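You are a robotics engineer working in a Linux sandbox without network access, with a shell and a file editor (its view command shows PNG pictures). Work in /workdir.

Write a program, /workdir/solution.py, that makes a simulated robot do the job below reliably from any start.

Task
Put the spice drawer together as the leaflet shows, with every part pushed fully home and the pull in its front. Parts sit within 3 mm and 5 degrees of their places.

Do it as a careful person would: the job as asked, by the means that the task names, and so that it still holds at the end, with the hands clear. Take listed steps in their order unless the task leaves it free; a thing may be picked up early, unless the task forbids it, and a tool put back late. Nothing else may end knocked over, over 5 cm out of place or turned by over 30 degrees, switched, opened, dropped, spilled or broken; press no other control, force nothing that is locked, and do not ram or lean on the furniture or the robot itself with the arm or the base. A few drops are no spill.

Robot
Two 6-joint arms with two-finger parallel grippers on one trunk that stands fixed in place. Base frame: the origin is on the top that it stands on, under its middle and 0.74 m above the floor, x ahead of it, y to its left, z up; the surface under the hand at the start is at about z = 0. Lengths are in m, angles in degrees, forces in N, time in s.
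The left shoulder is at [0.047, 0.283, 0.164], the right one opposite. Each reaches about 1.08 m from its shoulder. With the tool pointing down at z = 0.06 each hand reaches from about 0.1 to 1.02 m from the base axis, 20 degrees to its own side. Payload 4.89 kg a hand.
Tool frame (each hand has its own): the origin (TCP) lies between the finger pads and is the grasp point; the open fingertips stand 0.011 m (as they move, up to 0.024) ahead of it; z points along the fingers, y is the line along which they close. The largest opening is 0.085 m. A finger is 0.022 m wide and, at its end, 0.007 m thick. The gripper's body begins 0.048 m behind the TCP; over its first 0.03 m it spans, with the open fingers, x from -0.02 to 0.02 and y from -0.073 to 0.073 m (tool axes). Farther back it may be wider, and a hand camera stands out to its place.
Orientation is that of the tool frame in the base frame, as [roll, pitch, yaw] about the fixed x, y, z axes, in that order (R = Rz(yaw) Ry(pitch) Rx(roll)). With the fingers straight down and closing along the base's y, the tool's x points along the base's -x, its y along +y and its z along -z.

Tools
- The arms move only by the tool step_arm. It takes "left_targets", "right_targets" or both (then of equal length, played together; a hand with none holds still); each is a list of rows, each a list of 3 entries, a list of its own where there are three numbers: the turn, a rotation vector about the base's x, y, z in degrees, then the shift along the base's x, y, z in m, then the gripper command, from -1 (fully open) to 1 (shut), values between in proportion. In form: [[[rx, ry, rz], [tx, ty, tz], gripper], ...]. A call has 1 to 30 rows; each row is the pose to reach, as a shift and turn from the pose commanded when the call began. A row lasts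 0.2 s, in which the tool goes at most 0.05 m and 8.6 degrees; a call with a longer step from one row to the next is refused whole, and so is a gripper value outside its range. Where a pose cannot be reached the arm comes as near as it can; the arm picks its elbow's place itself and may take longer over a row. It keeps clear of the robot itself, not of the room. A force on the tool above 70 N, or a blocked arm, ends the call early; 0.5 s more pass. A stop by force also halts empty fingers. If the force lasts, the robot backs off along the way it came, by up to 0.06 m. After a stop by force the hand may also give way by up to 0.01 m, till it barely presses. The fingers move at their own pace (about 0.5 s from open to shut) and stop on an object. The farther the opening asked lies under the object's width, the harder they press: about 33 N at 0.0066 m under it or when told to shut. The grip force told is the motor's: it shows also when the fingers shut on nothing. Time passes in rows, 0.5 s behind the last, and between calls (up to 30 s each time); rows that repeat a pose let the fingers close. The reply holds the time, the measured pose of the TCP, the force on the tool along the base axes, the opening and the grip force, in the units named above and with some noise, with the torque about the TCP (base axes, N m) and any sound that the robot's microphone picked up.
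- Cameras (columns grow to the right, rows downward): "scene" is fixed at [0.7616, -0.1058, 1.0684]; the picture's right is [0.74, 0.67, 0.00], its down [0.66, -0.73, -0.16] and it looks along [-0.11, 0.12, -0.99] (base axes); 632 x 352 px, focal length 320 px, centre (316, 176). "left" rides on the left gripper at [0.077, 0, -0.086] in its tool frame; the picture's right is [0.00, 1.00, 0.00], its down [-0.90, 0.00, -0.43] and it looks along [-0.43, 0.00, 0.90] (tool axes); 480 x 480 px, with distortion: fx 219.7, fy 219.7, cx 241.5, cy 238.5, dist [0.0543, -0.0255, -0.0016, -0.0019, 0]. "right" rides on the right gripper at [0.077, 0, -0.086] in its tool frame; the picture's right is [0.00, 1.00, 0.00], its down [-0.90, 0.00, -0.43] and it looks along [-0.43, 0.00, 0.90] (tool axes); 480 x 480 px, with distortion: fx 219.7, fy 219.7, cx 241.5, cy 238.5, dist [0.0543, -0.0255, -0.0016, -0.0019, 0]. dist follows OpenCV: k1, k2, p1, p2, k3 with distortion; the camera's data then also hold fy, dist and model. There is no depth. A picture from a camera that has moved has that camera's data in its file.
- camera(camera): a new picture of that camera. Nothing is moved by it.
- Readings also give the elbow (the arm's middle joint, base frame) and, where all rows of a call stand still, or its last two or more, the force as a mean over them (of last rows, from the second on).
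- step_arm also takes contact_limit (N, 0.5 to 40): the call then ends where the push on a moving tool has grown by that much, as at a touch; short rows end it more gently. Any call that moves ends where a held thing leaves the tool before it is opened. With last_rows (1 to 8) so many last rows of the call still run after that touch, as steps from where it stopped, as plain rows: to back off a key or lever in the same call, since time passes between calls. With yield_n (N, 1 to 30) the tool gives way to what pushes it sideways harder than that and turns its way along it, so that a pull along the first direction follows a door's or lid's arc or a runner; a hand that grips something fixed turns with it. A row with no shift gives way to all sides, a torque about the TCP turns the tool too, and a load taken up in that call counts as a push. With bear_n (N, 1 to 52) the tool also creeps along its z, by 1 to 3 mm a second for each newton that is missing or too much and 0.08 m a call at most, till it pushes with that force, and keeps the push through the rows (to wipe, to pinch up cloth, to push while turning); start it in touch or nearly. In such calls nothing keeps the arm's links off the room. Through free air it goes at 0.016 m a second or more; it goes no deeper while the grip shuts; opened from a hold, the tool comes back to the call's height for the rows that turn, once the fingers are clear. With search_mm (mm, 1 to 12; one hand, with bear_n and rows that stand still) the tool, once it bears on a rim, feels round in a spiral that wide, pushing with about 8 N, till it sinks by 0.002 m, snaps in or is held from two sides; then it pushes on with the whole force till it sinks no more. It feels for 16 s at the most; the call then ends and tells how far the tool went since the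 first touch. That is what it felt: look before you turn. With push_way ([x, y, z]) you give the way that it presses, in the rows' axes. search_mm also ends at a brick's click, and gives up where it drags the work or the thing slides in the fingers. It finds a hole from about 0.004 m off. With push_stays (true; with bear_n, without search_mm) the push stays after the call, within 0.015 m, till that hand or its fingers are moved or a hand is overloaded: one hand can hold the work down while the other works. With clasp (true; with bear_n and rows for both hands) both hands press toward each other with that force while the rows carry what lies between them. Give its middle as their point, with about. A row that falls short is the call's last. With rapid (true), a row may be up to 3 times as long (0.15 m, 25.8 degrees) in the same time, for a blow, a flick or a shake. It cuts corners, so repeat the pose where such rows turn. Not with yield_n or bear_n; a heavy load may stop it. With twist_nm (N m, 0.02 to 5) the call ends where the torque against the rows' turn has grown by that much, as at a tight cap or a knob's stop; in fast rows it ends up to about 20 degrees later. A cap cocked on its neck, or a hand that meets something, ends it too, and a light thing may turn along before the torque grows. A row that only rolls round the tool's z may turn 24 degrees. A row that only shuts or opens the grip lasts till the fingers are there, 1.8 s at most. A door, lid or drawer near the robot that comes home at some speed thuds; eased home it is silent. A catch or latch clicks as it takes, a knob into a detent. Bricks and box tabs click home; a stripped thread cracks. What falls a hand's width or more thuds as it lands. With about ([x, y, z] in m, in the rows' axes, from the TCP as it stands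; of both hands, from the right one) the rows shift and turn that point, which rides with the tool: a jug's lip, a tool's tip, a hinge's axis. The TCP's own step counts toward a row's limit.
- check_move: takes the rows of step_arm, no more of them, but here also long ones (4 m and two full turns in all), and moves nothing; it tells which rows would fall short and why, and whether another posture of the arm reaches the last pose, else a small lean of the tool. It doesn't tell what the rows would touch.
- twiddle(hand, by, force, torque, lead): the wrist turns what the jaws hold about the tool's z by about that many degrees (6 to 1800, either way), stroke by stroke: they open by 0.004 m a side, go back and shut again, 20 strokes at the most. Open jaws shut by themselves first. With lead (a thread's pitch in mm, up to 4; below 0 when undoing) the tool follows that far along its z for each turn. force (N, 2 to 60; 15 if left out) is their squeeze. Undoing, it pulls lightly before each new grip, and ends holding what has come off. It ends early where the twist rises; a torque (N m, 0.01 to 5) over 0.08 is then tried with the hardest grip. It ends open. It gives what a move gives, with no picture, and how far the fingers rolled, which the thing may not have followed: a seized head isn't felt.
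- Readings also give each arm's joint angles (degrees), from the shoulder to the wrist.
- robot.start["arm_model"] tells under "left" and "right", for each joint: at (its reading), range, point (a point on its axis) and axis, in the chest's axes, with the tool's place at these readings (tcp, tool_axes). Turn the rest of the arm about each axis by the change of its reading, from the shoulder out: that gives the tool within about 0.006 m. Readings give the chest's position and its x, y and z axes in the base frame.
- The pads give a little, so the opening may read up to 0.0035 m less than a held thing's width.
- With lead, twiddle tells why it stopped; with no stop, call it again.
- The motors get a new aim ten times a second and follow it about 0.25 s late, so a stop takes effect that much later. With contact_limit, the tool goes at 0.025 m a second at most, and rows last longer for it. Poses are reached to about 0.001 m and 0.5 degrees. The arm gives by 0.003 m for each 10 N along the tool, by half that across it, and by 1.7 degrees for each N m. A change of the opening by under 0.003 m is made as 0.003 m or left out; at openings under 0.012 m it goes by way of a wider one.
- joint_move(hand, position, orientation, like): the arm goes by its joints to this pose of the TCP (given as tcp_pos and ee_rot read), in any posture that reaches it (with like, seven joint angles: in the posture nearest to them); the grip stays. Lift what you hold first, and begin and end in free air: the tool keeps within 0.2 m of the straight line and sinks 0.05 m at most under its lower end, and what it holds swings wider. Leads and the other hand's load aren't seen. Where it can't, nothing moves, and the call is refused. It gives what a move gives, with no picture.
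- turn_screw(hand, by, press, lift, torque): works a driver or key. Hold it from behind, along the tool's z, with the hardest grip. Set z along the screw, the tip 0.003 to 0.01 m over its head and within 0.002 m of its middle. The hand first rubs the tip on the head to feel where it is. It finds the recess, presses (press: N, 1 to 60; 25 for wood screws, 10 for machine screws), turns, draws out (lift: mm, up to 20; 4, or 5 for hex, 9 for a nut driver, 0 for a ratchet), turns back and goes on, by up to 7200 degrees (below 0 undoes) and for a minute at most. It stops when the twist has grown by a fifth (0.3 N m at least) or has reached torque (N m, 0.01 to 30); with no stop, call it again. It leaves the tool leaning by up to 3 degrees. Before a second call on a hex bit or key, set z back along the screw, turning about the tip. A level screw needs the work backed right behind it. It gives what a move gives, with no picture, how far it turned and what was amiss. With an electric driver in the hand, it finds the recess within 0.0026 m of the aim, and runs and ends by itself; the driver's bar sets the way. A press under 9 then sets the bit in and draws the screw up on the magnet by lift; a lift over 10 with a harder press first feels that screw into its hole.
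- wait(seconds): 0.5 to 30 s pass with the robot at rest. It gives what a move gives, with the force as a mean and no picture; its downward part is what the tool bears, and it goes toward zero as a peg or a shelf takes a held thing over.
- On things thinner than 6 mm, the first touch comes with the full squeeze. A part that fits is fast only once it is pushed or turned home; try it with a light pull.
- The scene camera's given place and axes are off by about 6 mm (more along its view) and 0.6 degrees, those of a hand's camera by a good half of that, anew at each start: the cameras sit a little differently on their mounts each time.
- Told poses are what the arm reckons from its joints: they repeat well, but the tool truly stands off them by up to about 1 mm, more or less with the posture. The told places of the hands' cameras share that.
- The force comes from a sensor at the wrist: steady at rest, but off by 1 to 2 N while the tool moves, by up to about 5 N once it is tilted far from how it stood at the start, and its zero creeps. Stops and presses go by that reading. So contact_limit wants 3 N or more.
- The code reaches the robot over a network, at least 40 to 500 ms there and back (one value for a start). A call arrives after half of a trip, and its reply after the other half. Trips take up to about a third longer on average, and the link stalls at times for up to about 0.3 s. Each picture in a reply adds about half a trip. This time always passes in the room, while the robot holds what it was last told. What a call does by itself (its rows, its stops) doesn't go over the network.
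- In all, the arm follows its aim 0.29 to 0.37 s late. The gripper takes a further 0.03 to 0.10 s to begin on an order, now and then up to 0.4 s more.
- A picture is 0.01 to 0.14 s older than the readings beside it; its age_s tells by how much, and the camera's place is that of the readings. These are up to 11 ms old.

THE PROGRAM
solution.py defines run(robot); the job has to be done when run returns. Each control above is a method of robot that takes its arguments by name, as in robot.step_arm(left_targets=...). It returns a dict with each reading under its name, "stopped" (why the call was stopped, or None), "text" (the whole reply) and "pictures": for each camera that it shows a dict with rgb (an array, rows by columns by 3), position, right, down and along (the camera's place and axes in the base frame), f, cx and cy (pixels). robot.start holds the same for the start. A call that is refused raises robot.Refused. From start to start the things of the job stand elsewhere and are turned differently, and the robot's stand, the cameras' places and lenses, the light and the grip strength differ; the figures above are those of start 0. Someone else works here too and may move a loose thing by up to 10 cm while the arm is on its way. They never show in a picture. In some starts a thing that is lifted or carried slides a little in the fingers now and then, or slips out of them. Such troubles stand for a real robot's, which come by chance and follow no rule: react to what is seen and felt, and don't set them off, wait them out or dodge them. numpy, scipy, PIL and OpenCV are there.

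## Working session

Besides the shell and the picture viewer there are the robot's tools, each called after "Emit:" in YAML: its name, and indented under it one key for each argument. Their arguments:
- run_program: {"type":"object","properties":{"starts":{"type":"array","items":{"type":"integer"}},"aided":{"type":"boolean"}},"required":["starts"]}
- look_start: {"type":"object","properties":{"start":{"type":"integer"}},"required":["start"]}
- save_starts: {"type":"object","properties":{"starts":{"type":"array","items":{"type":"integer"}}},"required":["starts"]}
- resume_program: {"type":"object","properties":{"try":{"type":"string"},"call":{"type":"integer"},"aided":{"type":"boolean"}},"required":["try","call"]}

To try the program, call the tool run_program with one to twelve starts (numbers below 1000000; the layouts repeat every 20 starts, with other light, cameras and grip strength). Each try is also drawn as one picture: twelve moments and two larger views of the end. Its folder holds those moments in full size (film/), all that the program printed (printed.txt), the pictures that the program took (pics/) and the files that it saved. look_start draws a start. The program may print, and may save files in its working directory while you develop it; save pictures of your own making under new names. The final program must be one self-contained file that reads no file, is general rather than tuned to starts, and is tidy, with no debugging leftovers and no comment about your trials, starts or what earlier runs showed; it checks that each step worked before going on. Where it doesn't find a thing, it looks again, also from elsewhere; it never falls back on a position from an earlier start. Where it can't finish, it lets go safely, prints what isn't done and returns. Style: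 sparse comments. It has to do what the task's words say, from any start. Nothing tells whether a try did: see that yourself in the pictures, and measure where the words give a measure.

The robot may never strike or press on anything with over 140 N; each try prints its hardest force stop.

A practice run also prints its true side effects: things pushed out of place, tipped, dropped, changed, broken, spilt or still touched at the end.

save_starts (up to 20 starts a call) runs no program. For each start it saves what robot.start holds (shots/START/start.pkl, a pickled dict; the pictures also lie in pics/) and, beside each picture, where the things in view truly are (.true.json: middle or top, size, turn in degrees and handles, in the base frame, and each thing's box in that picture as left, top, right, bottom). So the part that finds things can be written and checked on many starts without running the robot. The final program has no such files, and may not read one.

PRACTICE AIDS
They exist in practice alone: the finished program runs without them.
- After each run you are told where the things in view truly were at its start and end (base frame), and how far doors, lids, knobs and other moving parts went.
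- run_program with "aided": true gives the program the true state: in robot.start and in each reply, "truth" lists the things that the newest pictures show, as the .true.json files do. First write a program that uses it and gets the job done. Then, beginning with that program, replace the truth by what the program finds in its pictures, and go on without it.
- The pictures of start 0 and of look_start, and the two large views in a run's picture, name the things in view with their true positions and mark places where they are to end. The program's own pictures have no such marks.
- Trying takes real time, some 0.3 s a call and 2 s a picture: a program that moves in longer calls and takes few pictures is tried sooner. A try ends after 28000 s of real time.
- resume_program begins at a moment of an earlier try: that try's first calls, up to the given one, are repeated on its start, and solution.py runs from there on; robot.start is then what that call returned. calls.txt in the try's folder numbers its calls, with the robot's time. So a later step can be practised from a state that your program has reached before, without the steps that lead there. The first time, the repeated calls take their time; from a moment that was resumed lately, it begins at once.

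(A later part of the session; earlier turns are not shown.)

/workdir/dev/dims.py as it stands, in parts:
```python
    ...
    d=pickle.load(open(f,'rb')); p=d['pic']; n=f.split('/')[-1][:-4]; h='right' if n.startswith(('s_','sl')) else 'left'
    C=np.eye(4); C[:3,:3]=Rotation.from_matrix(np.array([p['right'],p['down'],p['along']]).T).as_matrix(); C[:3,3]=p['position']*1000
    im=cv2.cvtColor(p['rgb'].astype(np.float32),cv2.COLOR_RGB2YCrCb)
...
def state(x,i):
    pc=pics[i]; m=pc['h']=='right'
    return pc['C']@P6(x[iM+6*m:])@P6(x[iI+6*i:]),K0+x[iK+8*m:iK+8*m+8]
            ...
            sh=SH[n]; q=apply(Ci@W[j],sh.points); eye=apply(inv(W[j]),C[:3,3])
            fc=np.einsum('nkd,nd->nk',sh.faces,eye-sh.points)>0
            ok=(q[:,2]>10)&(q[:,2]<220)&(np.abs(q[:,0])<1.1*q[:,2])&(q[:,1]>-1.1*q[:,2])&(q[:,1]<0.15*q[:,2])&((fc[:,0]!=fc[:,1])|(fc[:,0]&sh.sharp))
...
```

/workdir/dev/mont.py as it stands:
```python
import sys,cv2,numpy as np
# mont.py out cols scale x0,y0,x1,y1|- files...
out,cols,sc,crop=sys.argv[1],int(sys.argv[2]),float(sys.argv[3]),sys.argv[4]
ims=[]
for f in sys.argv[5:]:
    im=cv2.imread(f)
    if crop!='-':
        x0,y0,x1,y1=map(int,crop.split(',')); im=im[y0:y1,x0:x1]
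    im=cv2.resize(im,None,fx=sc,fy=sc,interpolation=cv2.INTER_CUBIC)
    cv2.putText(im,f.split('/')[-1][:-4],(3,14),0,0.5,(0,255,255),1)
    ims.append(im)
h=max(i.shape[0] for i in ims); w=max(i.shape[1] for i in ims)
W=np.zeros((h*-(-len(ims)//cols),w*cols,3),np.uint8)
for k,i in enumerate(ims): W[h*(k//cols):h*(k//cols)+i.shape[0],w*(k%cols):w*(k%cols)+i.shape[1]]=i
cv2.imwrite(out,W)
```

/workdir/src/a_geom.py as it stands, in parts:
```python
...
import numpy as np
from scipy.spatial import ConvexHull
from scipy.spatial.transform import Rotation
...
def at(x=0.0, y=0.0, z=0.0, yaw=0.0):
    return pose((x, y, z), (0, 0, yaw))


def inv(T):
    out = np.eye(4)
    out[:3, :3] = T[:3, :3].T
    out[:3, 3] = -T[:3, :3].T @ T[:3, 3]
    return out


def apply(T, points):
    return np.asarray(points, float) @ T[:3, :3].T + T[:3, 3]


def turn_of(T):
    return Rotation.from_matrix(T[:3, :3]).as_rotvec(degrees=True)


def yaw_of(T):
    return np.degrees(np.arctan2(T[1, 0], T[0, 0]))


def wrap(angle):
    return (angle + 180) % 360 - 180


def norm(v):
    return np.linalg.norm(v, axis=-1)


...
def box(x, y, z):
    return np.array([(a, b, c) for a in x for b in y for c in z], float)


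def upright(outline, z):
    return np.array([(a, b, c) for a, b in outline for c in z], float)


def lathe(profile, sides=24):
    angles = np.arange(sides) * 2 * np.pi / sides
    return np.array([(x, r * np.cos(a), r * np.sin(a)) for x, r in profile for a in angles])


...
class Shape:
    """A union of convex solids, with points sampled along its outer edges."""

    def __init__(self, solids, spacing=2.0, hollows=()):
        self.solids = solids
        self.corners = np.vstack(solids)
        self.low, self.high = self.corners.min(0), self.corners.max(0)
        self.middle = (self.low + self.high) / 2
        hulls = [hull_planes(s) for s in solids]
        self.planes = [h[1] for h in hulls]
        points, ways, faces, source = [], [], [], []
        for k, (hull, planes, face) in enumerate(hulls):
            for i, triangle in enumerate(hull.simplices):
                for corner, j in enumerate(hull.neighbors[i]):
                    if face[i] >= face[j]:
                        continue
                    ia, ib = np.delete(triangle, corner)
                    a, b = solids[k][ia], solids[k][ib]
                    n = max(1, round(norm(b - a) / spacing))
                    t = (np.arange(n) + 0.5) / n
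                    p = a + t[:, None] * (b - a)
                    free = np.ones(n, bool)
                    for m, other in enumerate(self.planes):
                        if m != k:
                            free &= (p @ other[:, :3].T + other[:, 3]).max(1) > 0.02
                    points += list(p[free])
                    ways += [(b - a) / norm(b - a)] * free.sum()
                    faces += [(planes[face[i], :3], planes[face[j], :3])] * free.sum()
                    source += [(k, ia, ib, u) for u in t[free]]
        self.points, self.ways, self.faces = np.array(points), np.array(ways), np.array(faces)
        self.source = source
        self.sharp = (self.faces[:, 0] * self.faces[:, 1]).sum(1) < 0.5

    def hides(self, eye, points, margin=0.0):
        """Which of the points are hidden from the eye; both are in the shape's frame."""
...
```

```bash
cd /workdir; python3 - <<'EOF'
import re
s=open('src/a_geom.py').read()
s=s.replace("from scipy.spatial import ConvexHull","from scipy.spatial import ConvexHull, cKDTree").replace(", hollows=()","")
open('src/a_geom.py','w').write(s)
EOF
cat > src/b_kit.py <<'EOF'


# The parts stand on z = 0 of their own frames. The drawer's frame is that of its front, x pointing out of it.
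BOARD_TOP = 9.0
BOARD_SIZE = (340.0, 860.0)
SIDE_Y = 57.1
HOLE_Z = 29.0


def front_solids():
    solids = [box((-0.7, 9), (-70, 70), (0, 58)), box((-5.1, -0.7), (-3.4, 3.4), (0, 58)),
              box((-9, -5.1), (-3.4, 3.4), (0, 10.5))]
    for s in (1, -1):
        inner = [(-9, s * (SIDE_Y - 3.4)), (-0.7, s * (SIDE_Y - 5.05))]
        outer = [(-9, s * (SIDE_Y + 3.4)), (-0.7, s * (SIDE_Y + 5.05))]
        solids += [upright(inner + [(-9, s * 3.4), (-0.7, s * 3.4)], (0, 58)),
                   upright(outer + [(-9, s * 70), (-0.7, s * 70)], (0, 58)), upright(inner + outer, (0, 5))]
    return solids


def side_solids(s):
    solids = [box((-87, 78.6), (0, 5), (0, 52)), upright([(78.6, -3), (78.6, 3), (87, 4.6), (87, -4.6)], (5.4, 52))]
    solids += [box(x, (y, 0), (11.6, 52)) for x, y in
               (((-87, -77.4), -5), ((-77.4, -66.6), -1), ((-66.6, 2.6), -5), ((2.6, 9.4), -2), ((9.4, 78.6), -5))]
    solids += [box(x, (y, 0), (0, 5)) for x, y in (((-87, -77.4), -5), ((-77.4, -66.6), -1), ((-66.6, 78.6), -5))]
    return [p * (1, s, 1) for p in solids]


def notched_solids(half_thick, half_length, height, *middle):
    x = (-half_thick, half_thick)
    return [box(x, (-half_length, -3.45), (0, height)), box(x, (3.45, half_length), (0, height))] + \
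        [box(mx, (-3.45, 3.45), mz) for mx, mz in middle]


FRONT = Shape(front_solids())
SIDES = {s: Shape(side_solids(s)) for s in (1, -1)}
BACK = Shape(notched_solids(4.9, 55.7, 51.6, ((-4.9, 1), (0, 51.6))))
LONG = Shape(notched_solids(2.9, 76, 35.7, ((-2.9, 2.9), (0, 18))))
SHORT = Shape(notched_solids(2.9, 54.6, 35.7, ((-2.9, 2.9), (18, 35.7))))
SLAT = Shape([np.vstack([box((-24.15, 24.15), (-56.5, 56.5), (1, 4.9)), box((-22.7, 22.7), (-56.5, 56.5), (0, 5.9))])])
PULL = Shape([lathe([(2, 7), (6, 13), (15, 13), (19, 8)]), lathe([(-5, 5.5), (2, 7)]), lathe([(-9, 9), (-7, 9), (-5, 5.5)]),
              lathe([(-19, 4.5), (-9, 4.5)])], spacing=1.0)
EOF
cat > src/c_vision.py <<'EOF'


# ---------------------------------------------------------------- pictures and pose fitting

class Link:
    """A pose that a fit may adjust."""

    def __init__(self, T):
        self.T = np.array(T, float)


def chain_pose(chain):
    T = np.eye(4)
    for link in chain:
        T = T @ link.T
    return T


class Part(Link):
    """T is the pose on its parent: the base (None), an arm that holds it, or the drawer's front."""

    def __init__(self, name, shape, wood, place=None):
        super().__init__(np.eye(4))
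        self.name, self.shape, self.wood, self.place = name, shape, wood, place
        self.parent = None
        self.known = False

    def chain(self, view=None):
        if self.parent is None:
            return [self]
        if isinstance(self.parent, Part):
            return self.parent.chain(view) + [self]
        return [view.tools[self.parent] if view else Link(self.parent.pose), self]

    def pose(self, view=None):
        return chain_pose(self.chain(view))

    def attach(self, parent):
        T = self.pose()
        self.parent = parent
        self.T = inv(chain_pose(self.chain()[:-1])) @ T


def camera_pose(picture):
    T = np.eye(4)
    T[:3, :3] = Rotation.from_matrix(np.array([picture[k] for k in ("right", "down", "along")]).T).as_matrix()
    T[:3, 3] = 1000 * np.asarray(picture["position"])
    return T


def hand_shape(width):
    """The room that a gripper and its wrist take, in the tool frame."""
    w, tip = width / 2, fingertip(width)
    solids = [box((-40, 40), (-45, 45), (-260, -70)), box((-22, 22), (-46, 46), (-70, -46)), box((40, 100), (-24, 24), (-135, -92))]
    for s in (1, -1):
        solids += [box((-11.5, 11.5), (s * (w - 0.3), s * (w + 9)), (tip - 39, tip + 0.5)),
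                   np.vstack([box((-20, 20), (s * (w + 2), s * (w + 27)), (tip - 60, tip - 44)),
                              box((-14, 14), (s * (w + 2), s * (w + 15)), (tip - 36,)),
                              box((-20, 20), (s * 8, s * (50 + 0.6 * w)), (-75, -55))])]
    return Shape(solids, spacing=15)


def fingertip(width):
    """How far the fingertips stand ahead of the TCP."""
    return np.sqrt(57.15 ** 2 - (width / 2 - 5.3) ** 2) - 32.7


class View:
    """A picture with the poses of the camera and of both hands."""

    def __init__(self, picture, arm, tools, hands):
        self.rgb = np.asarray(picture["rgb"])
        self.ycc = cv2.GaussianBlur(cv2.cvtColor(self.rgb.astype(np.float32), cv2.COLOR_RGB2YCrCb), (0, 0), 0.6)
        self.size = np.array(self.rgb.shape[1::-1])
        self.focal = np.array([picture["f"], picture.get("fy", picture["f"])])
        self.centre = np.array([picture["cx"], picture["cy"]])
        self.dist = picture.get("dist", np.zeros(5))
        self.arm, self.tools, self.hands = arm, tools, hands
        self.chain = [tools[arm], arm.mount] if arm else [Link(camera_pose(picture))]

    def pose(self):
        return chain_pose(self.chain)

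    def pixels(self, q):
        """Pixels of points given in the camera's frame; far outside the picture for points that it can't see."""
        depth = np.maximum(q[..., 2], 1e-3)
        x, y = np.clip(q[..., 0] / depth, -1.5, 1.5), np.clip(q[..., 1] / depth, -1.5, 1.5)
        k1, k2, p1, p2, k3 = self.dist
        r = np.minimum(x * x + y * y, 2.6)
        f = 1 + r * (k1 + r * (k2 + r * k3))
        uv = np.stack([x * f + 2 * p1 * x * y + p2 * (r + 2 * x * x), y * f + p1 * (r + 2 * y * y) + 2 * p2 * x * y], -1)
        return np.where(q[..., 2:] > 5, uv * self.focal + self.centre, -1000)

    def inside(self, uv, border=4):
        return ((uv > border) & (uv < self.size - 1 - border)).all(-1)

    def clear(self, points, parts):
        """Which of the points (base frame) neither a part nor a hand hides."""
        eye = self.pose()[:3, 3]
        left = np.arange(len(points))
        blocks = [(self.hands[a], self.tools[a].T, 0.7) for a in self.tools] + [(p.shape, p.pose(self), 0) for p in parts]
        for shape, T, margin in blocks:
            local = inv(T)
            e, p = apply(local, eye), apply(local, points[left])
            way = p - e
            t = np.clip(way @ (shape.middle - e) / (way * way).sum(1), 0, 1)
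            near = np.nonzero(norm(e + t[:, None] * way - shape.middle) < norm(shape.high - shape.middle) + 1)[0]
            left = np.delete(left, near[shape.hides(e, p[near], margin)])
        clear = np.zeros(len(points), bool)
        clear[left] = True
        return clear

    def edges(self, wanted, parts):
        """Per wanted part, the edge samples that should show here, well apart from other edges."""
        camera = self.pose()
        found = []
        for part in wanted:
            shape, T = part.shape, part.pose(self)
            facing = np.einsum("nkd,nd->nk", shape.faces, apply(inv(T), camera[:3, 3]) - shape.points) > 0
            uv = self.pixels(apply(inv(camera) @ T, shape.points))
            i = np.nonzero(self.inside(uv) & ((facing[:, 0] != facing[:, 1]) | (facing[:, 0] & shape.sharp)))[0]
            i = i[self.clear(apply(T, shape.points[i]), parts)]
            along = self.pixels(apply(inv(camera) @ T, shape.points[i] + 0.1 * shape.ways[i])) - uv[i]
            found.append((part, i, uv[i], along[:, ::-1] * (-1, 1) / np.maximum(norm(along), 1e-9)[:, None]))
        uv, normal = (np.vstack([f[k] for f in found]) for k in (2, 3))
        pairs = cKDTree(uv).query_pairs(4.5, output_type="ndarray")
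        alone = np.ones(len(uv), bool)
        for k in (0, 1):
            gap = np.abs(((uv[pairs[:, 0]] - uv[pairs[:, 1]]) * normal[pairs[:, k]]).sum(1))
            parallel = np.abs((normal[pairs[:, 0]] * normal[pairs[:, 1]]).sum(1)) > 0.8
            alone[pairs[(gap > 0.4) & (gap < 3) & parallel, k]] = False
        keep = np.split(alone, np.cumsum([len(f[1]) for f in found])[:-1])
        return [(part, i[k], uv[k], normal[k]) for (part, i, uv, normal), k in zip(found, keep) if k.sum() > 2]

    def offsets(self, uv, normal, reach):
        """Signed distance in pixels to the likeliest edge along each normal, and that edge's strength."""
        s = np.arange(-reach - 1, reach + 1.01, 0.25)
        profile = 0
        for k in (-1, 0, 1):
            m = ((uv + k * normal[:, ::-1] * (1, -1))[:, None] + s[:, None] * normal[:, None]).astype(np.float32)
            profile = profile + cv2.remap(self.ycc, m[..., 0], m[..., 1], cv2.INTER_CUBIC, borderMode=cv2.BORDER_REPLICATE) / 3
        slope, s = norm(profile[:, 4:] - profile[:, :-4]), s[2:-2]
        mid = slope[:, 1:-1]
        score = ((mid >= slope[:, :-2]) & (mid > slope[:, 2:])) * np.minimum(mid, 20 + 0.2 * mid) * np.exp(-0.5 * (s[1:-1] / reach) ** 2)
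        best, rows = score.argmax(1) + 1, np.arange(len(uv))
        a, b, c = (slope[rows, best + k] for k in (-1, 0, 1))
        seen = score.max(1) > 2.5
        return np.where(seen, s[best] + 0.125 * (a - c) / np.minimum(a - 2 * b + c, -1e-6), reach), b * seen


def fit(views, wanted, parts, free, reaches=(4, 2.5, 1.5, 1.5)):
    """Moves the free links (link: its six standard deviations) until the wanted parts' edges lie on those in the views.

    Returns for each wanted part the share of its edges that are met, and how many samples could be seen."""
    links = list(free)
    before = [link.T.copy() for link in links]
    stiffness = 1 / np.concatenate([free[link] for link in links]).astype(float) ** 2
    for reach in reaches:
        moved = [inv(T) @ link.T for T, link in zip(before, links)]
        H = np.diag(stiffness)
        g = -stiffness * np.concatenate([np.r_[T[:3, 3], turn_of(T)] for T in moved])
        tally = {part: np.zeros(2) for part in wanted}
        for view in views:
            camera = view.pose()
            for part, i, uv, normal in view.edges(wanted, parts):
                error, strength = view.offsets(uv, normal, reach)
                tally[part] += ((np.abs(error) < 0.7) & (strength > 0)).sum(), len(i)
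                weight = np.minimum(strength / 15, 1) ** 2 / (1 + (4 * error / reach) ** 2) ** 2 / (0.4 * reach) ** 2
                world = apply(part.pose(view), part.shape.points[i])
                q = apply(inv(camera), world)
                slope = np.stack([((view.pixels(q + 0.01 * d) - uv) * normal).sum(1) for d in np.eye(3)], 1) / 0.01
                slope = slope @ camera[:3, :3].T
                J = np.zeros((len(i), len(g)))
                for chain, sign in ((part.chain(view), 1), (view.chain, -1)):
                    for n, link in enumerate(chain):
                        if link in free:
                            frame = chain_pose(chain[:n + 1])
                            local, k = slope @ frame[:3, :3], 6 * links.index(link)
                            J[:, k:k + 6] += sign * np.c_[local, np.radians(np.cross(apply(inv(frame), world), local))]
                H += J.T @ (J * weight[:, None])
                g += J.T @ (weight * error)
        for link, step in zip(links, np.linalg.solve(H, g).reshape(-1, 6)):
            link.T = link.T @ pose(step[:3], step[3:])
    return {part: (met / max(count, 1), int(count)) for part, (met, count) in tally.items()}
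EOF
cat > src/d_arm.py <<'EOF'


# ---------------------------------------------------------------- arms

DOWN = pose(turn=(0, 180, 0))
STEADY = (0.3, 0.3, 0.3, 0.05, 0.05, 0.05)


def hand(x=0.0, y=0.0, z=0.0, heading=0.0, lean=0.0, pitch=0.0):
    """A tool pose with the fingers down, the camera behind it as seen along the heading."""
    return at(x, y, z, heading) @ pose(turn=(lean, 0, 0)) @ pose(turn=(0, -pitch, 0)) @ DOWN


class Arm:
    def __init__(self, rig, name):
        self.rig, self.name = rig, name
        self.side = 1 if name == "left" else -1
        self.command = -1.0
        self.told_mount = inv(self.pose) @ camera_pose(rig.state["pictures"][name])
        self.mount = Link(self.told_mount)

    def read(self, key):
        return self.rig.state[f"{self.name}_{key}"]

    @property
    def pose(self):
        T = np.eye(4)
        T[:3, :3] = Rotation.from_euler("xyz", self.read("ee_rot"), degrees=True).as_matrix()
        T[:3, 3] = 1000 * np.array(self.read("tcp_pos"))
        return T

    @property
    def width(self):
        return 1000 * self.read("gripper_width")

    @property
    def force(self):
        return np.array(self.read("contact_force"))

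    def play(self, steps, **options):
        """Runs rows of (turn, shift) from the pose commanded now; tells why they were stopped, if they were."""
        rows = [[[float(v) for v in turn], [float(v) / 1000 for v in shift], self.command] for turn, shift in steps]
        self.rig.state = self.rig.robot.step_arm(**{self.name + "_targets": rows}, **options)
        return self.rig.state["stopped"]

    def shift(self, shift, turn=(0, 0, 0), pace=30.0, rest=0, **options):
        shift, turn = np.array(shift, float), np.array(turn, float)
        n = max(1, int(np.ceil(max(norm(shift) / pace, norm(turn) / 7))))
        calls = int(np.ceil(n / (30 - rest)))
        n = int(np.ceil(n / calls))
        for call in range(calls):
            shares = [k / n / calls for k in range(1, n + 1)] + [1 / calls] * (rest if call == calls - 1 else 0)
            stopped = self.play([(turn * k, shift * k) for k in shares], **options)
            if stopped:
                return stopped

    def go(self, T, **options):
        return self.shift(T[:3, 3] - self.pose[:3, 3], turn_of(T @ inv(self.pose)), **options)

    def set_opening(self, width):
        self.command = float(np.clip(1 - 2 * width / 85, -1, 1))
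        self.play([((0, 0, 0), (0, 0, 0))])


class Rig:
    def __init__(self, robot):
        self.robot, self.state = robot, robot.start
        self.left, self.right = self.arms = [Arm(self, "left"), Arm(self, "right")]

    def views(self, *cameras, pictures=None):
        tools = {arm: Link(arm.pose) for arm in self.arms}
        hands = {arm: hand_shape(arm.width) for arm in self.arms}
        views = []
        for arm in cameras:
            name = arm.name if arm else "scene"
            picture = (pictures or self.robot.camera(camera=name)["pictures"])[name]
            if arm:
                tools[arm].T = camera_pose(picture) @ inv(arm.told_mount)
            views.append(View(picture, arm, tools, hands))
        return views
EOF
cat > dev/dbg.py <<'EOF'

import pickle
np.set_printoptions(precision=2,suppress=True,linewidth=200)
def p6(T): return np.r_[T[:3,3],turn_of(T)]
def overlay(view,parts,name,scale=2,hands=False):
    im=cv2.resize(view.rgb[:,:,::-1],None,fx=scale,fy=scale,interpolation=cv2.INTER_CUBIC)
    for part,i,uv,normal in view.edges(parts,parts):
        e,s=view.offsets(uv,normal,1.5)
        for p,a,b in zip(uv,e,s):
            q=(p+0.5)*scale-0.5
            cv2.circle(im,(int(round(q[0])),int(round(q[1]))),1,(0,255,0) if abs(a)<0.7 and b>0 else (0,0,255),-1)
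    if hands:
        for a in view.tools:
            for s in view.hands[a].solids:
                q=apply(inv(view.pose())@view.tools[a].T,s)
                if (q[:,2]>5).all():
                    cv2.polylines(im,[cv2.convexHull((view.pixels(q)*scale).astype(np.int32))],True,(255,128,0))
    cv2.imwrite(name+'.jpg',im)
def save_state(name,rig,parts):
    pickle.dump(dict(mounts=[(a.told_mount,a.mount.T,a.command) for a in rig.arms],parts=[(p.T,p.known,getattr(p.parent,'name',None)) for p in parts]),open(name+'.pkl','wb'))
def load_state(path,rig,parts):
    d=pickle.load(open(path,'rb'))
    for a,m in zip(rig.arms,d['mounts']): a.told_mount,a.mount.T,a.command=m
    by={x.name:x for x in list(parts)+rig.arms}
    for p,(T,k,par) in zip(parts,d['parts']): p.T,p.known,p.parent=T,k,by.get(par)
def kit_from_truth(truth):
    f=[t for t in truth if 'front' in t['name']][0]
    O=at(1000*f['centre'][0],1000*f['centre'][1],0,f['yaw']-90)@at(-64,0,0)
    L=[('front',FRONT,at(64,0,9)),('sideP',SIDES[1],at(-29,160,9)),('sideN',SIDES[-1],at(-29,-160,9)),('back',BACK,at(-110,290,9)),('long',LONG,at(-50,300,9)),('short',SHORT,at(10,290,9)),('slat1',SLAT,at(-95,-300,18,3)),('slat2',SLAT,at(-10,-300,18,-2)),('slat3',SLAT,at(75,-300,18,2)),('pull',PULL,at(99,256,22))]
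    parts=[]
    for n,s,T in L:
        p=Part(n,s,None); p.T=O@T; p.known=True; parts.append(p)
    return O,parts
EOF
cat > dev/e3.py <<'EOF'
def run(robot):
    rig=Rig(robot); L,R=rig.arms
    O,parts=kit_from_truth(robot.start['truth']); front,sideP,sideN=parts[:3]
    def say(t,a): print(t,rig.state['clock'],p6(inv(O)@a.pose@inv(DOWN)),a.force,a.read('wrist_torque'),'w',round(a.width,1),a.read('grip_force'),rig.state['stopped'],[l for l in rig.state['text'].split('\n') if not l.startswith(('left_','right_','chest','clock')) and 'joints allow' not in l])
    views=[]
    for a in rig.arms:
        s=a.side
        rig.arms[a is L].go(O@hand(0,-s*330,200))
        for T in (hand(60,s*200,150),hand(20,s*30,130,-s*90),hand(20,s*260,130,s*90),hand(60,s*70,130,0,-s*30)):
            if abs(wrap(yaw_of(O@T)-yaw_of(a.pose)))>150: a.go(O@hand(20,s*150,150))
            a.go(O@T,rest=3); views+=rig.views(a)
        a.go(O@hand(0,s*330,200))
    free={p:(1,1,.1,.05,.05,.5) for p in parts[:9]}
    free.update({a.mount:(3,3,3,.4,.4,.4) for a in rig.arms}); free.update({v.tools[v.arm]:STEADY for v in views})
    print(fit(views,parts[:9],parts,free,(10,8,6,4,2.5,1.5,1.5)).values())
    for a in rig.arms: print(p6(inv(a.told_mount)@a.mount.T))
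    for p in parts: print(p.name,p6(inv(O)@p.T))
    for k,v in enumerate(views): overlay(v,parts,'cal%d'%k,hands=True)
    # fingertip height and controller
    for w in (48,0):
        L.set_opening(w); L.go(O@hand(-40,60,45),rest=2); say('above',L)
        L.shift((0,0,-25),pace=2,contact_limit=4); say('touch',L)
        L.shift((0,0,0),rest=3); say('rest',L)
        L.shift((0,0,10),rest=2); say('up',L)
    for d in (0.2,0.2,-0.1,-0.1,-0.3,0.5):
        L.shift((d,d,0),rest=1); say('small %s'%d,L)
    L.go(O@hand(-40,60,110)); L.set_opening(30)
    G=sideP.T@hand(0,0,42)
    L.go(at(z=50)@G); L.go(G,rest=2); say('at',L); L.go(G,rest=2); say('at',L)
    L.set_opening(0); say('grip',L); sideP.attach(L); print(p6(sideP.T@DOWN))
    L.shift((0,0,62),rest=2); say('lift',L)
    place=at(-88,SIDE_Y,0)
    L.go(front.T@at(z=56)@place@inv(sideP.T),rest=3); say('over',L)
    R.go(O@hand(90,-60,150,0,40)); R.go(O@hand(80,-20,105,0,40),rest=3); say('R',R)
    save_state('s1',rig,parts)
    for k in range(3):
        vs=rig.views(L,R); t=vs[0].tools
        r=fit(vs,[front,sideP,sideN],parts,{t[L]:STEADY,t[R]:STEADY,front:(.5,.5,.1,.05,.05,.2),sideN:(.5,.5,.1,.05,.05,.2),sideP:(2,.5,2,.5,2,.5)})
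        print(r.values(),'inhand',p6(sideP.T@DOWN),'front',p6(inv(O)@front.T),'err',p6(inv(front.T@at(z=56)@place)@sideP.pose(vs[0])))
        for v in vs: overlay(v,parts,'h%d%s'%(k,v.arm.name),hands=True)
        goal=front.T@at(z=56)@place@inv(sideP.T)
        L.shift(goal[:3,3]-t[L].T[:3,3],turn_of(goal@inv(t[L].T)),rest=2); say('corr',L)
    for k in range(7):
        s=L.shift((0,0,-9),pace=2,contact_limit=5); say('down',L)
        if s: break
    for v in rig.views(L,R): overlay(v,parts,'in%s'%v.arm.name)
    L.shift((0,0,-8),pace=1,contact_limit=15); say('down',L)
    L.shift((0,0,0),rest=3); say('rest',L)
    L.set_opening(30); say('open',L); sideP.attach(front); L.shift((0,0,70),rest=2)
    vs=rig.views(R)
    r=fit(vs,[front,sideP],parts,{front:(1,1,.5,.5,.5,1),sideP:(2,2,2,2,2,2)}); print(r.values(),p6(inv(O)@front.T),p6(sideP.T)); overlay(vs[0],parts,'end')
EOF
cat src/[a-d]*.py dev/dbg.py dev/e3.py > solution.py
```

```text
(no output)
```

Emit:
run_program:
  starts: [2]
  aided: true

```text
start 2: the program ran to its end; ended at 103 s after 65 calls; force stops 0; side effects: drawer front is still touched; picture: runs/007_start2/film.png
truly, at the start (base frame, m): left drawer side middle [0.521, -0.165, 0.035], turned 90.0 degrees; right drawer side middle [0.521, 0.155, 0.035], turned 90.0 degrees; cedar bottom slat middle [0.455, -0.305, 0.021], turned 93.0 degrees; cedar bottom slat middle [0.54, -0.305, 0.021], turned 88.0 degrees; cedar bottom slat middle [0.625, -0.305, 0.021], turned 92.0 degrees; ash drawer back middle [0.44, 0.285, 0.035], turned 90.0 degrees; long cherry divider middle [0.5, 0.295, 0.027], turned 90.0 degrees; short cherry divider middle [0.56, 0.285, 0.027], turned 90.0 degrees; turned beech pull middle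 [0.649, 0.251, 0.022], turned 90.0 degrees; walnut drawer front middle [0.614, -0.005, 0.038], turned 90.0 degrees; spice drawer kit board middle [0.55, -0.005, 0.011], turned 90.0 degrees; spice drawer leaflet middle [0.203, -0.023, 0.133], turned 90.0 degrees
truly, at the end (base frame, m): left drawer side middle [0.521, -0.165, 0.035], turned 90.0 degrees; right drawer side middle [0.525, 0.053, 0.053], turned 90.0 degrees; cedar bottom slat middle [0.54, -0.305, 0.021], turned 88.0 degrees; cedar bottom slat middle [0.625, -0.305, 0.021], turned 92.0 degrees; ash drawer back middle [0.44, 0.285, 0.035], turned 90.0 degrees; long cherry divider middle [0.5, 0.295, 0.027], turned 90.0 degrees; short cherry divider middle [0.56, 0.285, 0.027], turned 90.0 degrees; turned beech pull middle [0.649, 0.252, 0.022], turned 95.0 degrees; walnut drawer front middle [0.615, -0.003, 0.038], turned 90.0 degrees; spice drawer kit board middle [0.55, -0.005, 0.011], turned 90.0 degrees; spice drawer leaflet middle [0.203, -0.023, 0.133], turned 90.0 degrees
-0.4 -0.3] [0.06, 0.02, 0.0] w 30.0 0.0 None []
grip 79.9 [-28.4 159.2  50.9  -0.   -0.1  -0.1] [ 0.2 -0.4  0.2] [0.07, 0.01, 0.01] w 10.0 35.2 None []
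[ 0.35  0.34 41.93  0.03  0.09 -0.24]
lift 81.6 [-29.  159.4 112.9  -0.    0.   -0.1] [-0.4 -0.7 -1.2] [0.09, -0.06, -0.01] w 10.0 35.0 None []
over 83.8 [-23.4  56.8 107.2  -0.    0.   -0.1] [-0.3  0.2 -0.7] [-0.04, -0.03, 0.0] w 10.0 34.8 None []
R 88.4 [ 80.2  -20.9  106.6   40.1    0.03  -0.23] [ 2.7 -1.  -1.5] [0.31, 0.25, 0.24] w 85.3 0.6 None []
dict_values([(np.float64(0.6862244897959183), 392), (np.float64(0.9222520107238605), 373), (np.float64(0.8411214953271028), 107)]) inhand [-0.26  0.16 41.94 -0.29 -0.06 -0.21] front [64.91 -0.02  8.97 -0.02  0.01  0.2 ] err [-0.07 -1.04  0.57  0.33 -0.13 -0.16]
corr 90.2 [-22.4  57.7 106.8  -0.    0.   -0.1] [-0.6 -0.6 -1. ] [0.07, 0.02, -0.02] w 10.0 35.0 None []
dict_values([(np.float64(0.924433249370277), 397), (np.float64(0.9652406417112299), 374), (np.float64(0.8791208791208791), 91)]) inhand [-0.48 -0.04 42.3  -0.14 -0.06 -0.24] front [65.22  0.6   8.98 -0.02  0.01 -0.14] err [ 0.23 -0.26 -0.24  0.14 -0.09  0.23]
corr 92.0 [-23.4  57.8 106.5  -0.4   0.3  -0.1] [-0.1 -0.6 -1.1] [0.1, -0.01, -0.01] w 10.0 34.4 None []
dict_values([(np.float64(0.958974358974359), 390), (np.float64(0.9731182795698925), 372), (np.float64(0.83), 100)]) inhand [-0.48 -0.07 42.34 -0.12 -0.03 -0.24] front [65.18  0.7   8.99 -0.03  0.01 -0.22] err [-0.91 -0.66 -0.5  -0.26  0.26  0.32]
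corr 93.8 [-22.6  57.8 107.    0.1  -0.   -0.5] [ 0.4  0.1 -0.8] [-0.01, 0.06, -0.01] w 10.0 34.9 None []
down 95.4 [-22.3  57.4 102.6   0.1  -0.1  -0.5] [-0.2 -0.9 -0.1] [0.11, -0.06, 0.0] w 10.0 34.6 stopped in row 5 (left hand): the force on the tool changed by as much as was asked; the commanded pose now lies on the row's line, as far along as the tool got ["stopped in row 5 (left hand): the force on the tool changed by as much as was asked; the commanded pose now lies on the row's line, as far along as the tool got"]
down 98.2 [-22.6  58.4  94.9   0.1  -0.   -0.5] [ 0.1  0.  -0.8] [0.05, 0.01, 0.04] w 10.0 34.9 None []
rest 99.7 [-22.6  58.4  95.    0.1  -0.   -0.5] [ 0.1 -0.4 -1. ] [0.11, 0.02, 0.03] w 10.0 35.0 None []
open 100.9 [-22.6  58.4  95.    0.1  -0.   -0.5] [-0.1 -0.4 -0.1] [0.06, 0.0, 0.01] w 30.0 0.0 None []
dict_values([(np.float64(0.7784431137724551), 334), (np.float64(0.18207282913165265), 357)]) [65.94  1.07  9.25 -0.24 -1.26  0.32] [-86.7   57.66  44.68  -0.95   1.36  -0.59]
```

```bash
cd /workdir; head -34 runs/007_start2/printed.txt | cut -c1-170; cd runs/007_start2; python3 ../../dev/mont.py ../../v/a.png 2 0.8 - h2left.jpg h2right.jpg cal0.jpg cal6.jpg
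```

```text
dict_values([(np.float64(0.9638084632516704), 1796), (np.float64(0.9128738621586476), 1538), (np.float64(0.7867203219315896), 1491), (np.float64(0.9050445103857567), 337)
[ 2.08  2.11 -2.65  0.05  0.25 -0.24]
[ 0.44  2.05  1.02 -0.01  0.25 -0.37]
front [64.47 -0.73  8.99 -0.03  0.04  0.11]
sideP [-28.68 159.54   8.97  -0.03  -0.01   0.14]
sideN [ -28.15 -161.11    9.12    0.03    0.01    0.12]
back [-110.81  289.89    9.      0.01    0.01    0.03]
long [-50.36 300.08   9.     0.    -0.01   0.11]
short [  9.87 290.13   8.97  -0.     0.01   0.18]
slat1 [ -95.11 -301.66   17.97   -0.02   -0.01    2.74]
slat2 [  -9.14 -301.77   18.01   -0.      0.     -1.91]
slat3 [  76.42 -301.66   17.96   -0.01    0.01    2.04]
pull [ 99. 256.  22.   0.   0.   0.]
above 51.8 [-40.4  60.2  45.4   0.1  -0.1  -0.1] [ 0.2 -0.2 -0.3] [0.03, 0.03, 0.0] w 48.4 0.0 None []
touch 54.5 [-40.2  59.7  29.8  -0.    0.   -0.1] [0.1 0.6 0.9] [-0.05, 0.03, 0.0] w 48.4 0.0 stopped in row 11 (left hand): the force on the tool changed by as much as wa
rest 56.1 [-40.2  59.7  29.8   0.1  -0.1  -0.1] [-0.1  0.2  0.4] [-0.01, 0.0, 0.01] w 48.4 0.1 None []
up 57.4 [-40.3  59.9  40.    0.1  -0.1  -0.1] [-0.5 -0.2 -0.5] [0.02, -0.08, -0.01] w 48.4 0.0 None []
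above 59.8 [-39.3  59.8  44.8   0.1  -0.1  -0.1] [ 0.2 -0.3 -0.5] [0.05, 0.01, -0.01] w 0.0 25.1 None []
touch 62.2 [-39.6  59.5  32.4   0.1  -0.   -0.1] [-0.4 -0.2  0.6] [0.04, -0.04, 0.0] w 0.0 24.9 stopped in row 9 (left hand): the force on the tool changed by as much as 
rest 63.7 [-39.6  59.5  32.5   0.1  -0.1  -0.1] [-0.2 -0.5  0.4] [0.06, -0.03, -0.01] w 0.0 25.5 None []
up 65.0 [-39.7  59.8  42.6   0.1  -0.1  -0.1] [-0.7  0.1 -0.4] [-0.02, -0.11, -0.02] w 0.0 25.2 None []
small 0.2 66.2 [-39.7  59.8  42.5   0.1  -0.1  -0.1] [-0.5 -0.1 -0.7] [0.01, -0.08, -0.01] w 0.0 25.4 None []
small 0.2 67.3 [-39.8  60.8  42.5   0.1  -0.1  -0.1] [-0.5 -0.1 -0.6] [0.0, -0.08, -0.01] w 0.0 24.6 None []
small -0.1 68.4 [-39.8  60.8  42.5   0.1  -0.1  -0.1] [-0.5  0.  -0.6] [0.0, -0.07, -0.01] w 0.0 25.0 None []
small -0.1 69.5 [-39.8  60.8  42.5   0.1  -0.1  -0.1] [-0.2 -0.2 -0.5] [0.02, -0.02, -0.02] w 0.0 24.9 None []
small -0.3 70.7 [-39.7  59.7  42.6   0.1  -0.1  -0.1] [-0.4  0.1 -0.7] [-0.02, -0.07, -0.02] w 0.0 25.4 None []
small 0.5 71.8 [-39.7  60.8  42.6   0.1  -0.1  -0.1] [-0.8 -0.5 -0.6] [0.07, -0.11, -0.02] w 0.0 25.2 None []
at 77.5 [-28.3 159.3  51.    0.   -0.1   0.4] [ 0.3 -0.1  0. ] [0.01, 0.03, 0.0] w 30.0 0.0 None []
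at 78.8 [-28.4 159.2  50.9  -0.   -0.1  -0.1] [ 0.2 -0.4 -0.3] [0.06, 0.02, 0.0] w 30.0 0.0 None []
grip 79.9 [-28.4 159.2  50.9  -0.   -0.1  -0.1] [ 0.2 -0.4  0.2] [0.07, 0.01, 0.01] w 10.0 35.2 None []
[ 0.35  0.34 41.93  0.03  0.09 -0.24]
lift 81.6 [-29.  159.4 112.9  -0.    0.   -0.1] [-0.4 -0.7 -1.2] [0.09, -0.06, -0.01] w 10.0 35.0 None []
over 83.8 [-23.4  56.8 107.2  -0.    0.   -0.1] [-0.3  0.2 -0.7] [-0.04, -0.03, 0.0] w 10.0 34.8 None []
R 88.4 [ 80.2  -20.9  106.6   40.1    0.03  -0.23] [ 2.7 -1.  -1.5] [0.31, 0.25, 0.24] w 85.3 0.6 None []
```

View /workdir/v/a.png

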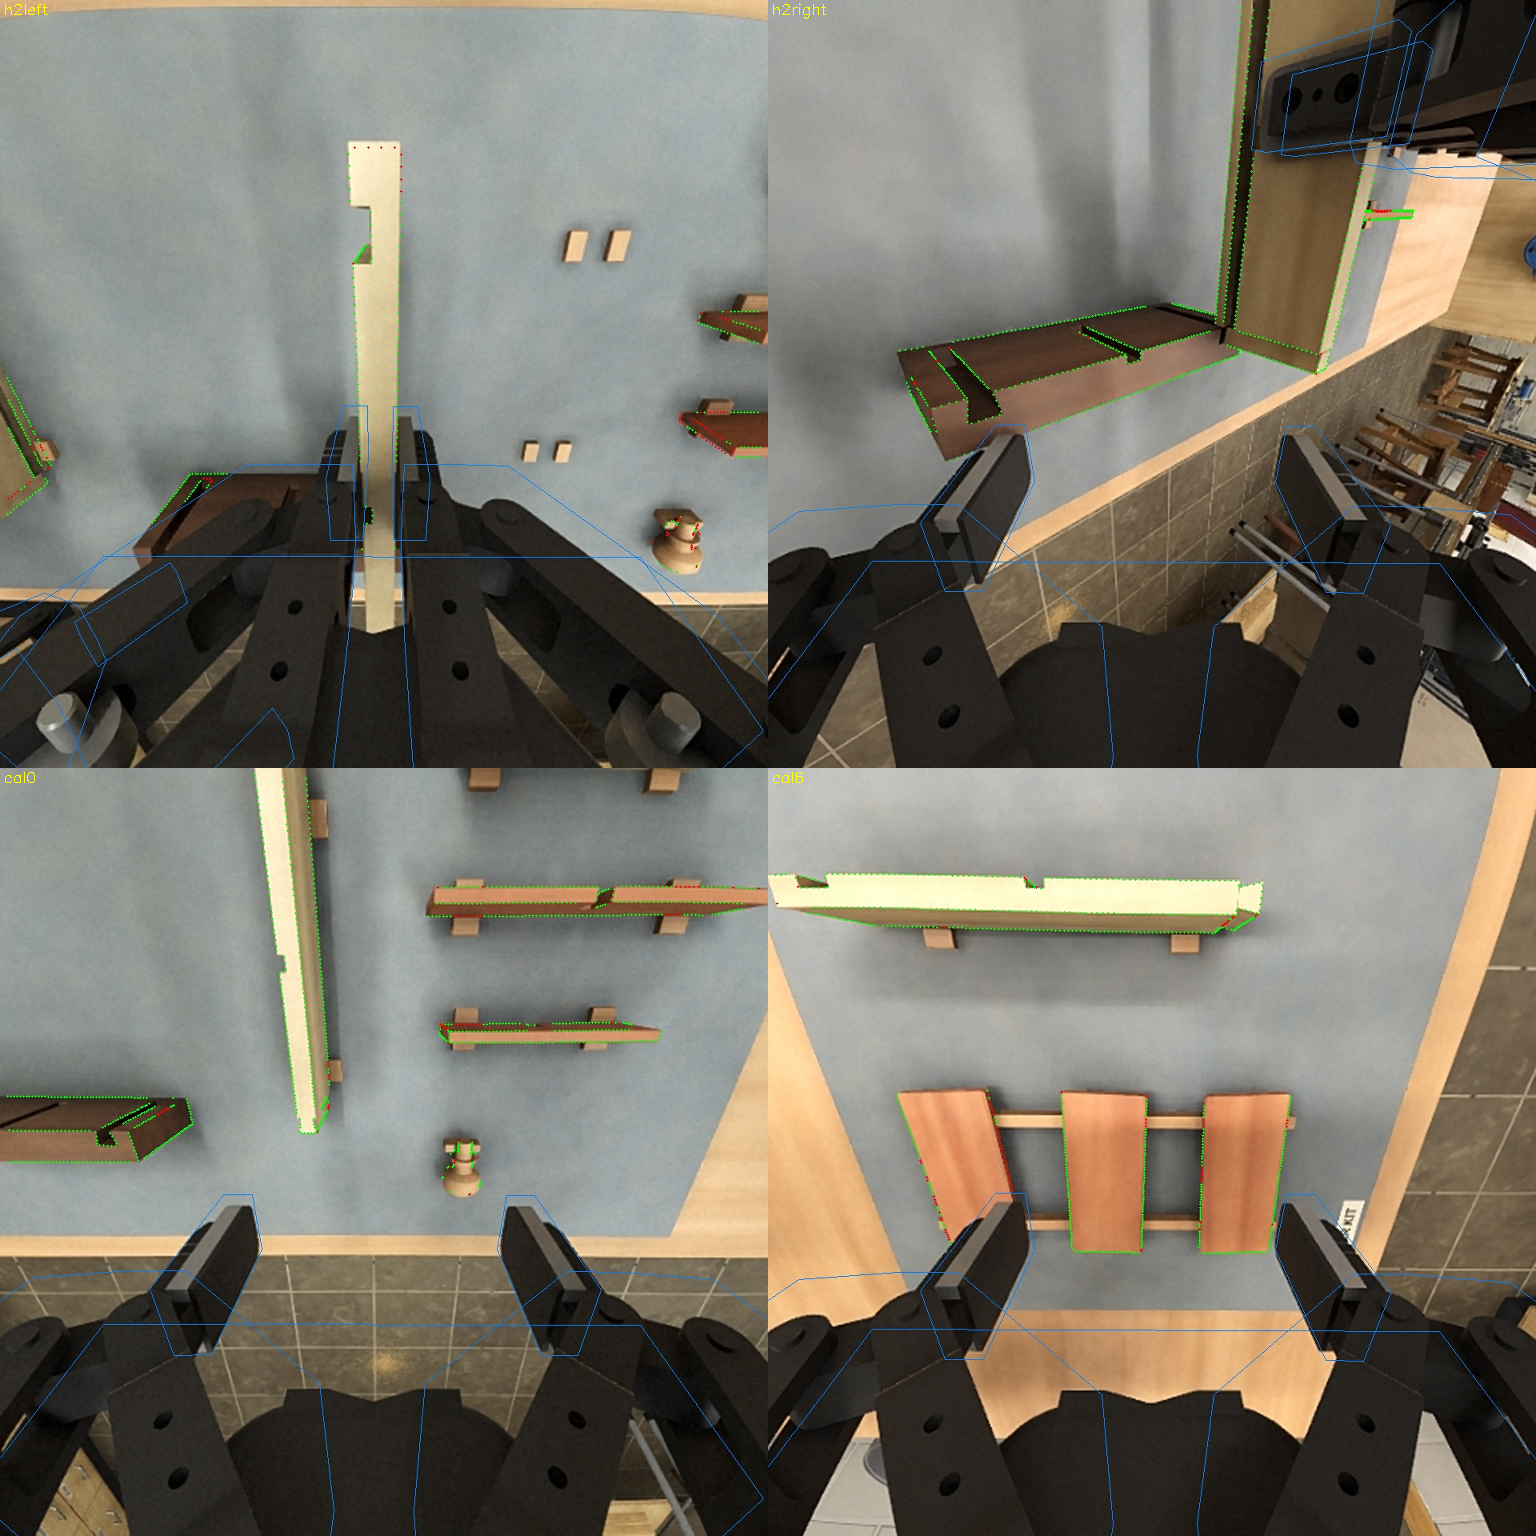

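```bash
cd /workdir; cat > dev/e4.py <<'EOF'
def run(robot):
    rig=Rig(robot); L,R=rig.arms
    L.go(hand(520,60,150),rest=3); T0=L.pose
    print(p6(T0@DOWN))
    for ax in range(6):
        out=[]; c=0
        for d in [0.2]*9+[-0.2]*9:
            v=np.zeros(6); v[ax]=d*(1 if ax<3 else 0.5); c+=v[ax]
            L.shift(v[:3],v[3:],rest=1); e=np.r_[L.pose[:3,3]-T0[:3,3],turn_of(L.pose@inv(T0))]
            out.append('%.1f:%.1f'%(c,e[ax]))
        print(ax,' '.join(out),e)
    for kw in ({'contact_limit':10},{'yield_n':20},{'about':[0,0,0]},{'rapid':True}):
        out=[]; c=0
        for d in [0.2]*7+[-0.2]*7:
            c+=d; L.shift((0,d,0),rest=1,**kw); out.append('%.1f:%.1f'%(c,L.pose[1,3]-T0[1,3]))
        print(kw,' '.join(out))
    out=[]
    for k in range(10):
        L.play([((0,0,0),(0,5,0)),((0,0,0),(0,0.2,0))]+[((0,0,0),(0,0.2,0))]*2); out.append('%.1f:%.1f'%(0.2*k+0.2,L.pose[1,3]-T0[1,3]))
    print('via',' '.join(out))
    out=[]
    for k in range(10):
        rig.state=robot.joint_move(hand='left',position=list((T0[:3,3]+[0,0.2*k,0])/1000),orientation=[180,0,180]); L.shift((0,0,0),rest=1); out.append('%.1f:%.1f'%(0.2*k,L.pose[1,3]-T0[1,3]))
    print('joint',' '.join(out))
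EOF
cat src/[a-d]*.py dev/dbg.py dev/e4.py > solution.py
```

```text
(no output)
```

Emit:
run_program:
  starts: [2]

```text
start 2: the program ran to its end; ended at 223 s after 195 calls; force stops 0; side effects: none; picture: runs/008_start2/film.png
truly, at the start (base frame, m): left drawer side middle [0.521, -0.165, 0.035], turned 90.0 degrees; right drawer side middle [0.521, 0.155, 0.035], turned 90.0 degrees; cedar bottom slat middle [0.455, -0.305, 0.021], turned 93.0 degrees; cedar bottom slat middle [0.54, -0.305, 0.021], turned 88.0 degrees; cedar bottom slat middle [0.625, -0.305, 0.021], turned 92.0 degrees; ash drawer back middle [0.44, 0.285, 0.035], turned 90.0 degrees; long cherry divider middle [0.5, 0.295, 0.027], turned 90.0 degrees; short cherry divider middle [0.56, 0.285, 0.027], turned 90.0 degrees; turned beech pull middle [0.649, 0.251, 0.022], turned 90.0 degrees; walnut drawer front middle [0.614, -0.005, 0.038], turned 90.0 degrees; spice drawer kit board middle [0.55, -0.005, 0.011], turned 90.0 degrees; spice drawer leaflet middle [0.203, -0.023, 0.133], turned 90.0 degrees
truly, at the end (base frame, m): left drawer side middle [0.521, -0.165, 0.035], turned 90.0 degrees; right drawer side middle [0.521, 0.155, 0.035], turned 90.0 degrees; cedar bottom slat middle [0.455, -0.305, 0.021], turned 93.0 degrees; cedar bottom slat middle [0.54, -0.305, 0.021], turned 88.0 degrees; cedar bottom slat middle [0.625, -0.305, 0.021], turned 92.0 degrees; ash drawer back middle [0.44, 0.285, 0.035], turned 90.0 degrees; long cherry divider middle [0.5, 0.295, 0.027], turned 90.0 degrees; short cherry divider middle [0.56, 0.285, 0.027], turned 90.0 degrees; turned beech pull middle [0.649, 0.251, 0.022], turned 90.0 degrees;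 walnut drawer front middle [0.614, -0.005, 0.038], turned 90.0 degrees; spice drawer kit board middle [0.55, -0.005, 0.011], turned 90.0 degrees; spice drawer leaflet middle [0.203, -0.023, 0.133], turned 90.0 degrees
[520.   60.2 150.   -0.1   0.   -0.1]
0 0.2:0.0 0.4:0.0 0.6:1.0 0.8:1.0 1.0:1.0 1.2:1.0 1.4:1.0 1.6:1.9 1.8:1.9 1.6:1.9 1.4:1.9 1.2:0.9 1.0:0.9 0.8:0.9 0.6:0.9 0.4:0.9 0.2:-0.2 0.0:-0.2 [-0.2 -0.3 -0.3  0.   0.   0. ]
1 0.2:-0.3 0.4:-0.3 0.6:-0.3 0.8:1.0 1.0:1.0 1.2:1.0 1.4:1.0 1.6:1.0 1.8:1.8 1.6:1.8 1.4:1.8 1.2:0.8 1.0:0.8 0.8:0.8 0.6:0.8 0.4:0.8 0.2:-0.1 0.0:-0.1 [-0.1 -0.1 -0.2  0.   0.   0. ]
2 0.2:-0.2 0.4:0.6 0.6:0.5 0.8:0.5 1.0:0.5 1.2:0.5 1.4:1.6 1.6:1.6 1.8:1.6 1.6:1.6 1.4:1.6 1.2:1.6 1.0:0.6 0.8:0.6 0.6:0.6 0.4:0.6 0.2:0.6 0.0:-0.6 [-0.1 -0.3 -0.6  0.   0.   0. ]
3 0.1:0.0 0.2:0.0 0.3:0.5 0.4:0.5 0.5:0.5 0.6:0.5 0.7:0.5 0.8:1.0 0.9:1.0 0.8:1.0 0.7:1.0 0.6:1.0 0.5:0.5 0.4:0.5 0.3:0.5 0.2:0.5 0.1:0.5 0.0:0.0 [-0.2  0.   0.3  0.   0.   0. ]
4 0.1:0.0 0.2:0.0 0.3:0.0 0.4:0.5 0.5:0.5 0.6:0.5 0.7:0.5 0.8:0.5 0.9:1.0 0.8:1.0 0.7:1.0 0.6:0.5 0.5:0.5 0.4:0.5 0.3:0.5 0.2:0.1 0.1:0.0 0.0:0.0 [-0.3  0.   0.1  0.   0.   0. ]
5 0.1:0.0 0.2:0.0 0.3:0.5 0.4:0.5 0.5:0.5 0.6:0.5 0.7:0.5 0.8:1.1 0.9:1.0 0.8:1.0 0.7:1.0 0.6:1.0 0.5:0.5 0.4:0.5 0.3:0.5 0.2:0.5 0.1:0.5 0.0:-0.0 [-0.3  0.  -0.1  0.   0.1 -0. ]
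{'contact_limit': 10} 0.2:0.0 0.4:0.0 0.6:0.0 0.8:1.0 1.0:0.9 1.2:0.9 1.4:0.9 1.2:0.9 1.0:0.9 0.8:0.9 0.6:0.9 0.4:0.0 0.2:0.0 0.0:0.0
{'yield_n': 20} 0.2:0.0 0.4:0.0 0.6:0.0 0.8:1.0 1.0:0.9 1.2:0.9 1.4:0.9 1.2:0.9 1.0:0.9 0.8:0.9 0.6:0.9 0.4:-0.3 0.2:-0.3 0.0:-0.3
{'about': [0, 0, 0]} 0.2:-0.3 0.4:-0.3 0.6:-0.3 0.8:1.0 1.0:1.0 1.2:1.0 1.4:1.0 1.2:1.0 1.0:0.9 0.8:1.0 0.6:0.9 0.4:-0.1 0.2:0.0 0.0:0.0
{'rapid': True} 0.2:0.0 0.4:0.0 0.6:0.0 0.8:1.1 1.0:1.1 1.2:1.1 1.4:1.1 1.2:1.1 1.0:1.0 0.8:1.1 0.6:1.1 0.4:0.0 0.2:0.1 0.0:0.1
via 0.2:0.4 0.4:0.5 0.6:0.2 0.8:1.0 1.0:1.0 1.2:0.7 1.4:1.3 1.6:1.4 1.8:1.6 2.0:1.6
joint 0.0:-0.3 0.2:-0.3 0.4:0.7 0.6:0.7 0.8:0.7 1.0:0.7 1.2:0.7 1.4:1.7 1.6:1.7 1.8:1.7
```

```bash
cd /workdir; cat > dev/e4.py <<'EOF'
def run(robot):
    rig=Rig(robot); L,R=rig.arms
    print(L.read('tcp_pos'),R.read('tcp_pos'))
    for a,T in ((L,hand(520,60,150)),(R,hand(430,-160,130,-47.2))):
        a.go(T,rest=3); T0=a.pose; print(p6(T0@DOWN))
        def e(c): return np.r_[a.pose[:3,3]-T0[:3,3]-c[:3],turn_of(a.pose@inv(T0))-c[3:]]
        c=np.zeros(6)
        for off in ((0,0,0,0,0,0),(0,0,0,0,0,0),(0,1,0,0,0,0),(1,0,0,0,0,0),(0,0,0,.5,0,0),(0,0,0,0,0.5,0.5),(0,0,0,0,0,0)):
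            out=[]
            for z,pace in ((6,30),(2,2),(1,1),(0,1),(-2,1)):
                n=np.array(off,float); n[2]=z; d=n-c; c=n
                a.shift(d[:3],d[3:],pace=pace,rest=1); out.append(' '.join('%4.1f'%v for v in e(c)[:3]))
            print(off,' | '.join(out),e(c)[3:])
        a.shift((0,0,0),rest=15); print('long rest',e(c))
        for ax in (3,4,5):
            out=[]
            for k in range(7):
                d=np.zeros(6); d[ax]=0.2; c+=d; a.shift(d[:3],d[3:],rest=1); out.append(' '.join('%.1f'%v for v in turn_of(a.pose@inv(T0))))
            print(ax,' | '.join(out))
EOF
cat src/[a-d]*.py dev/dbg.py dev/e4.py > solution.py
```

```text
(no output)
```

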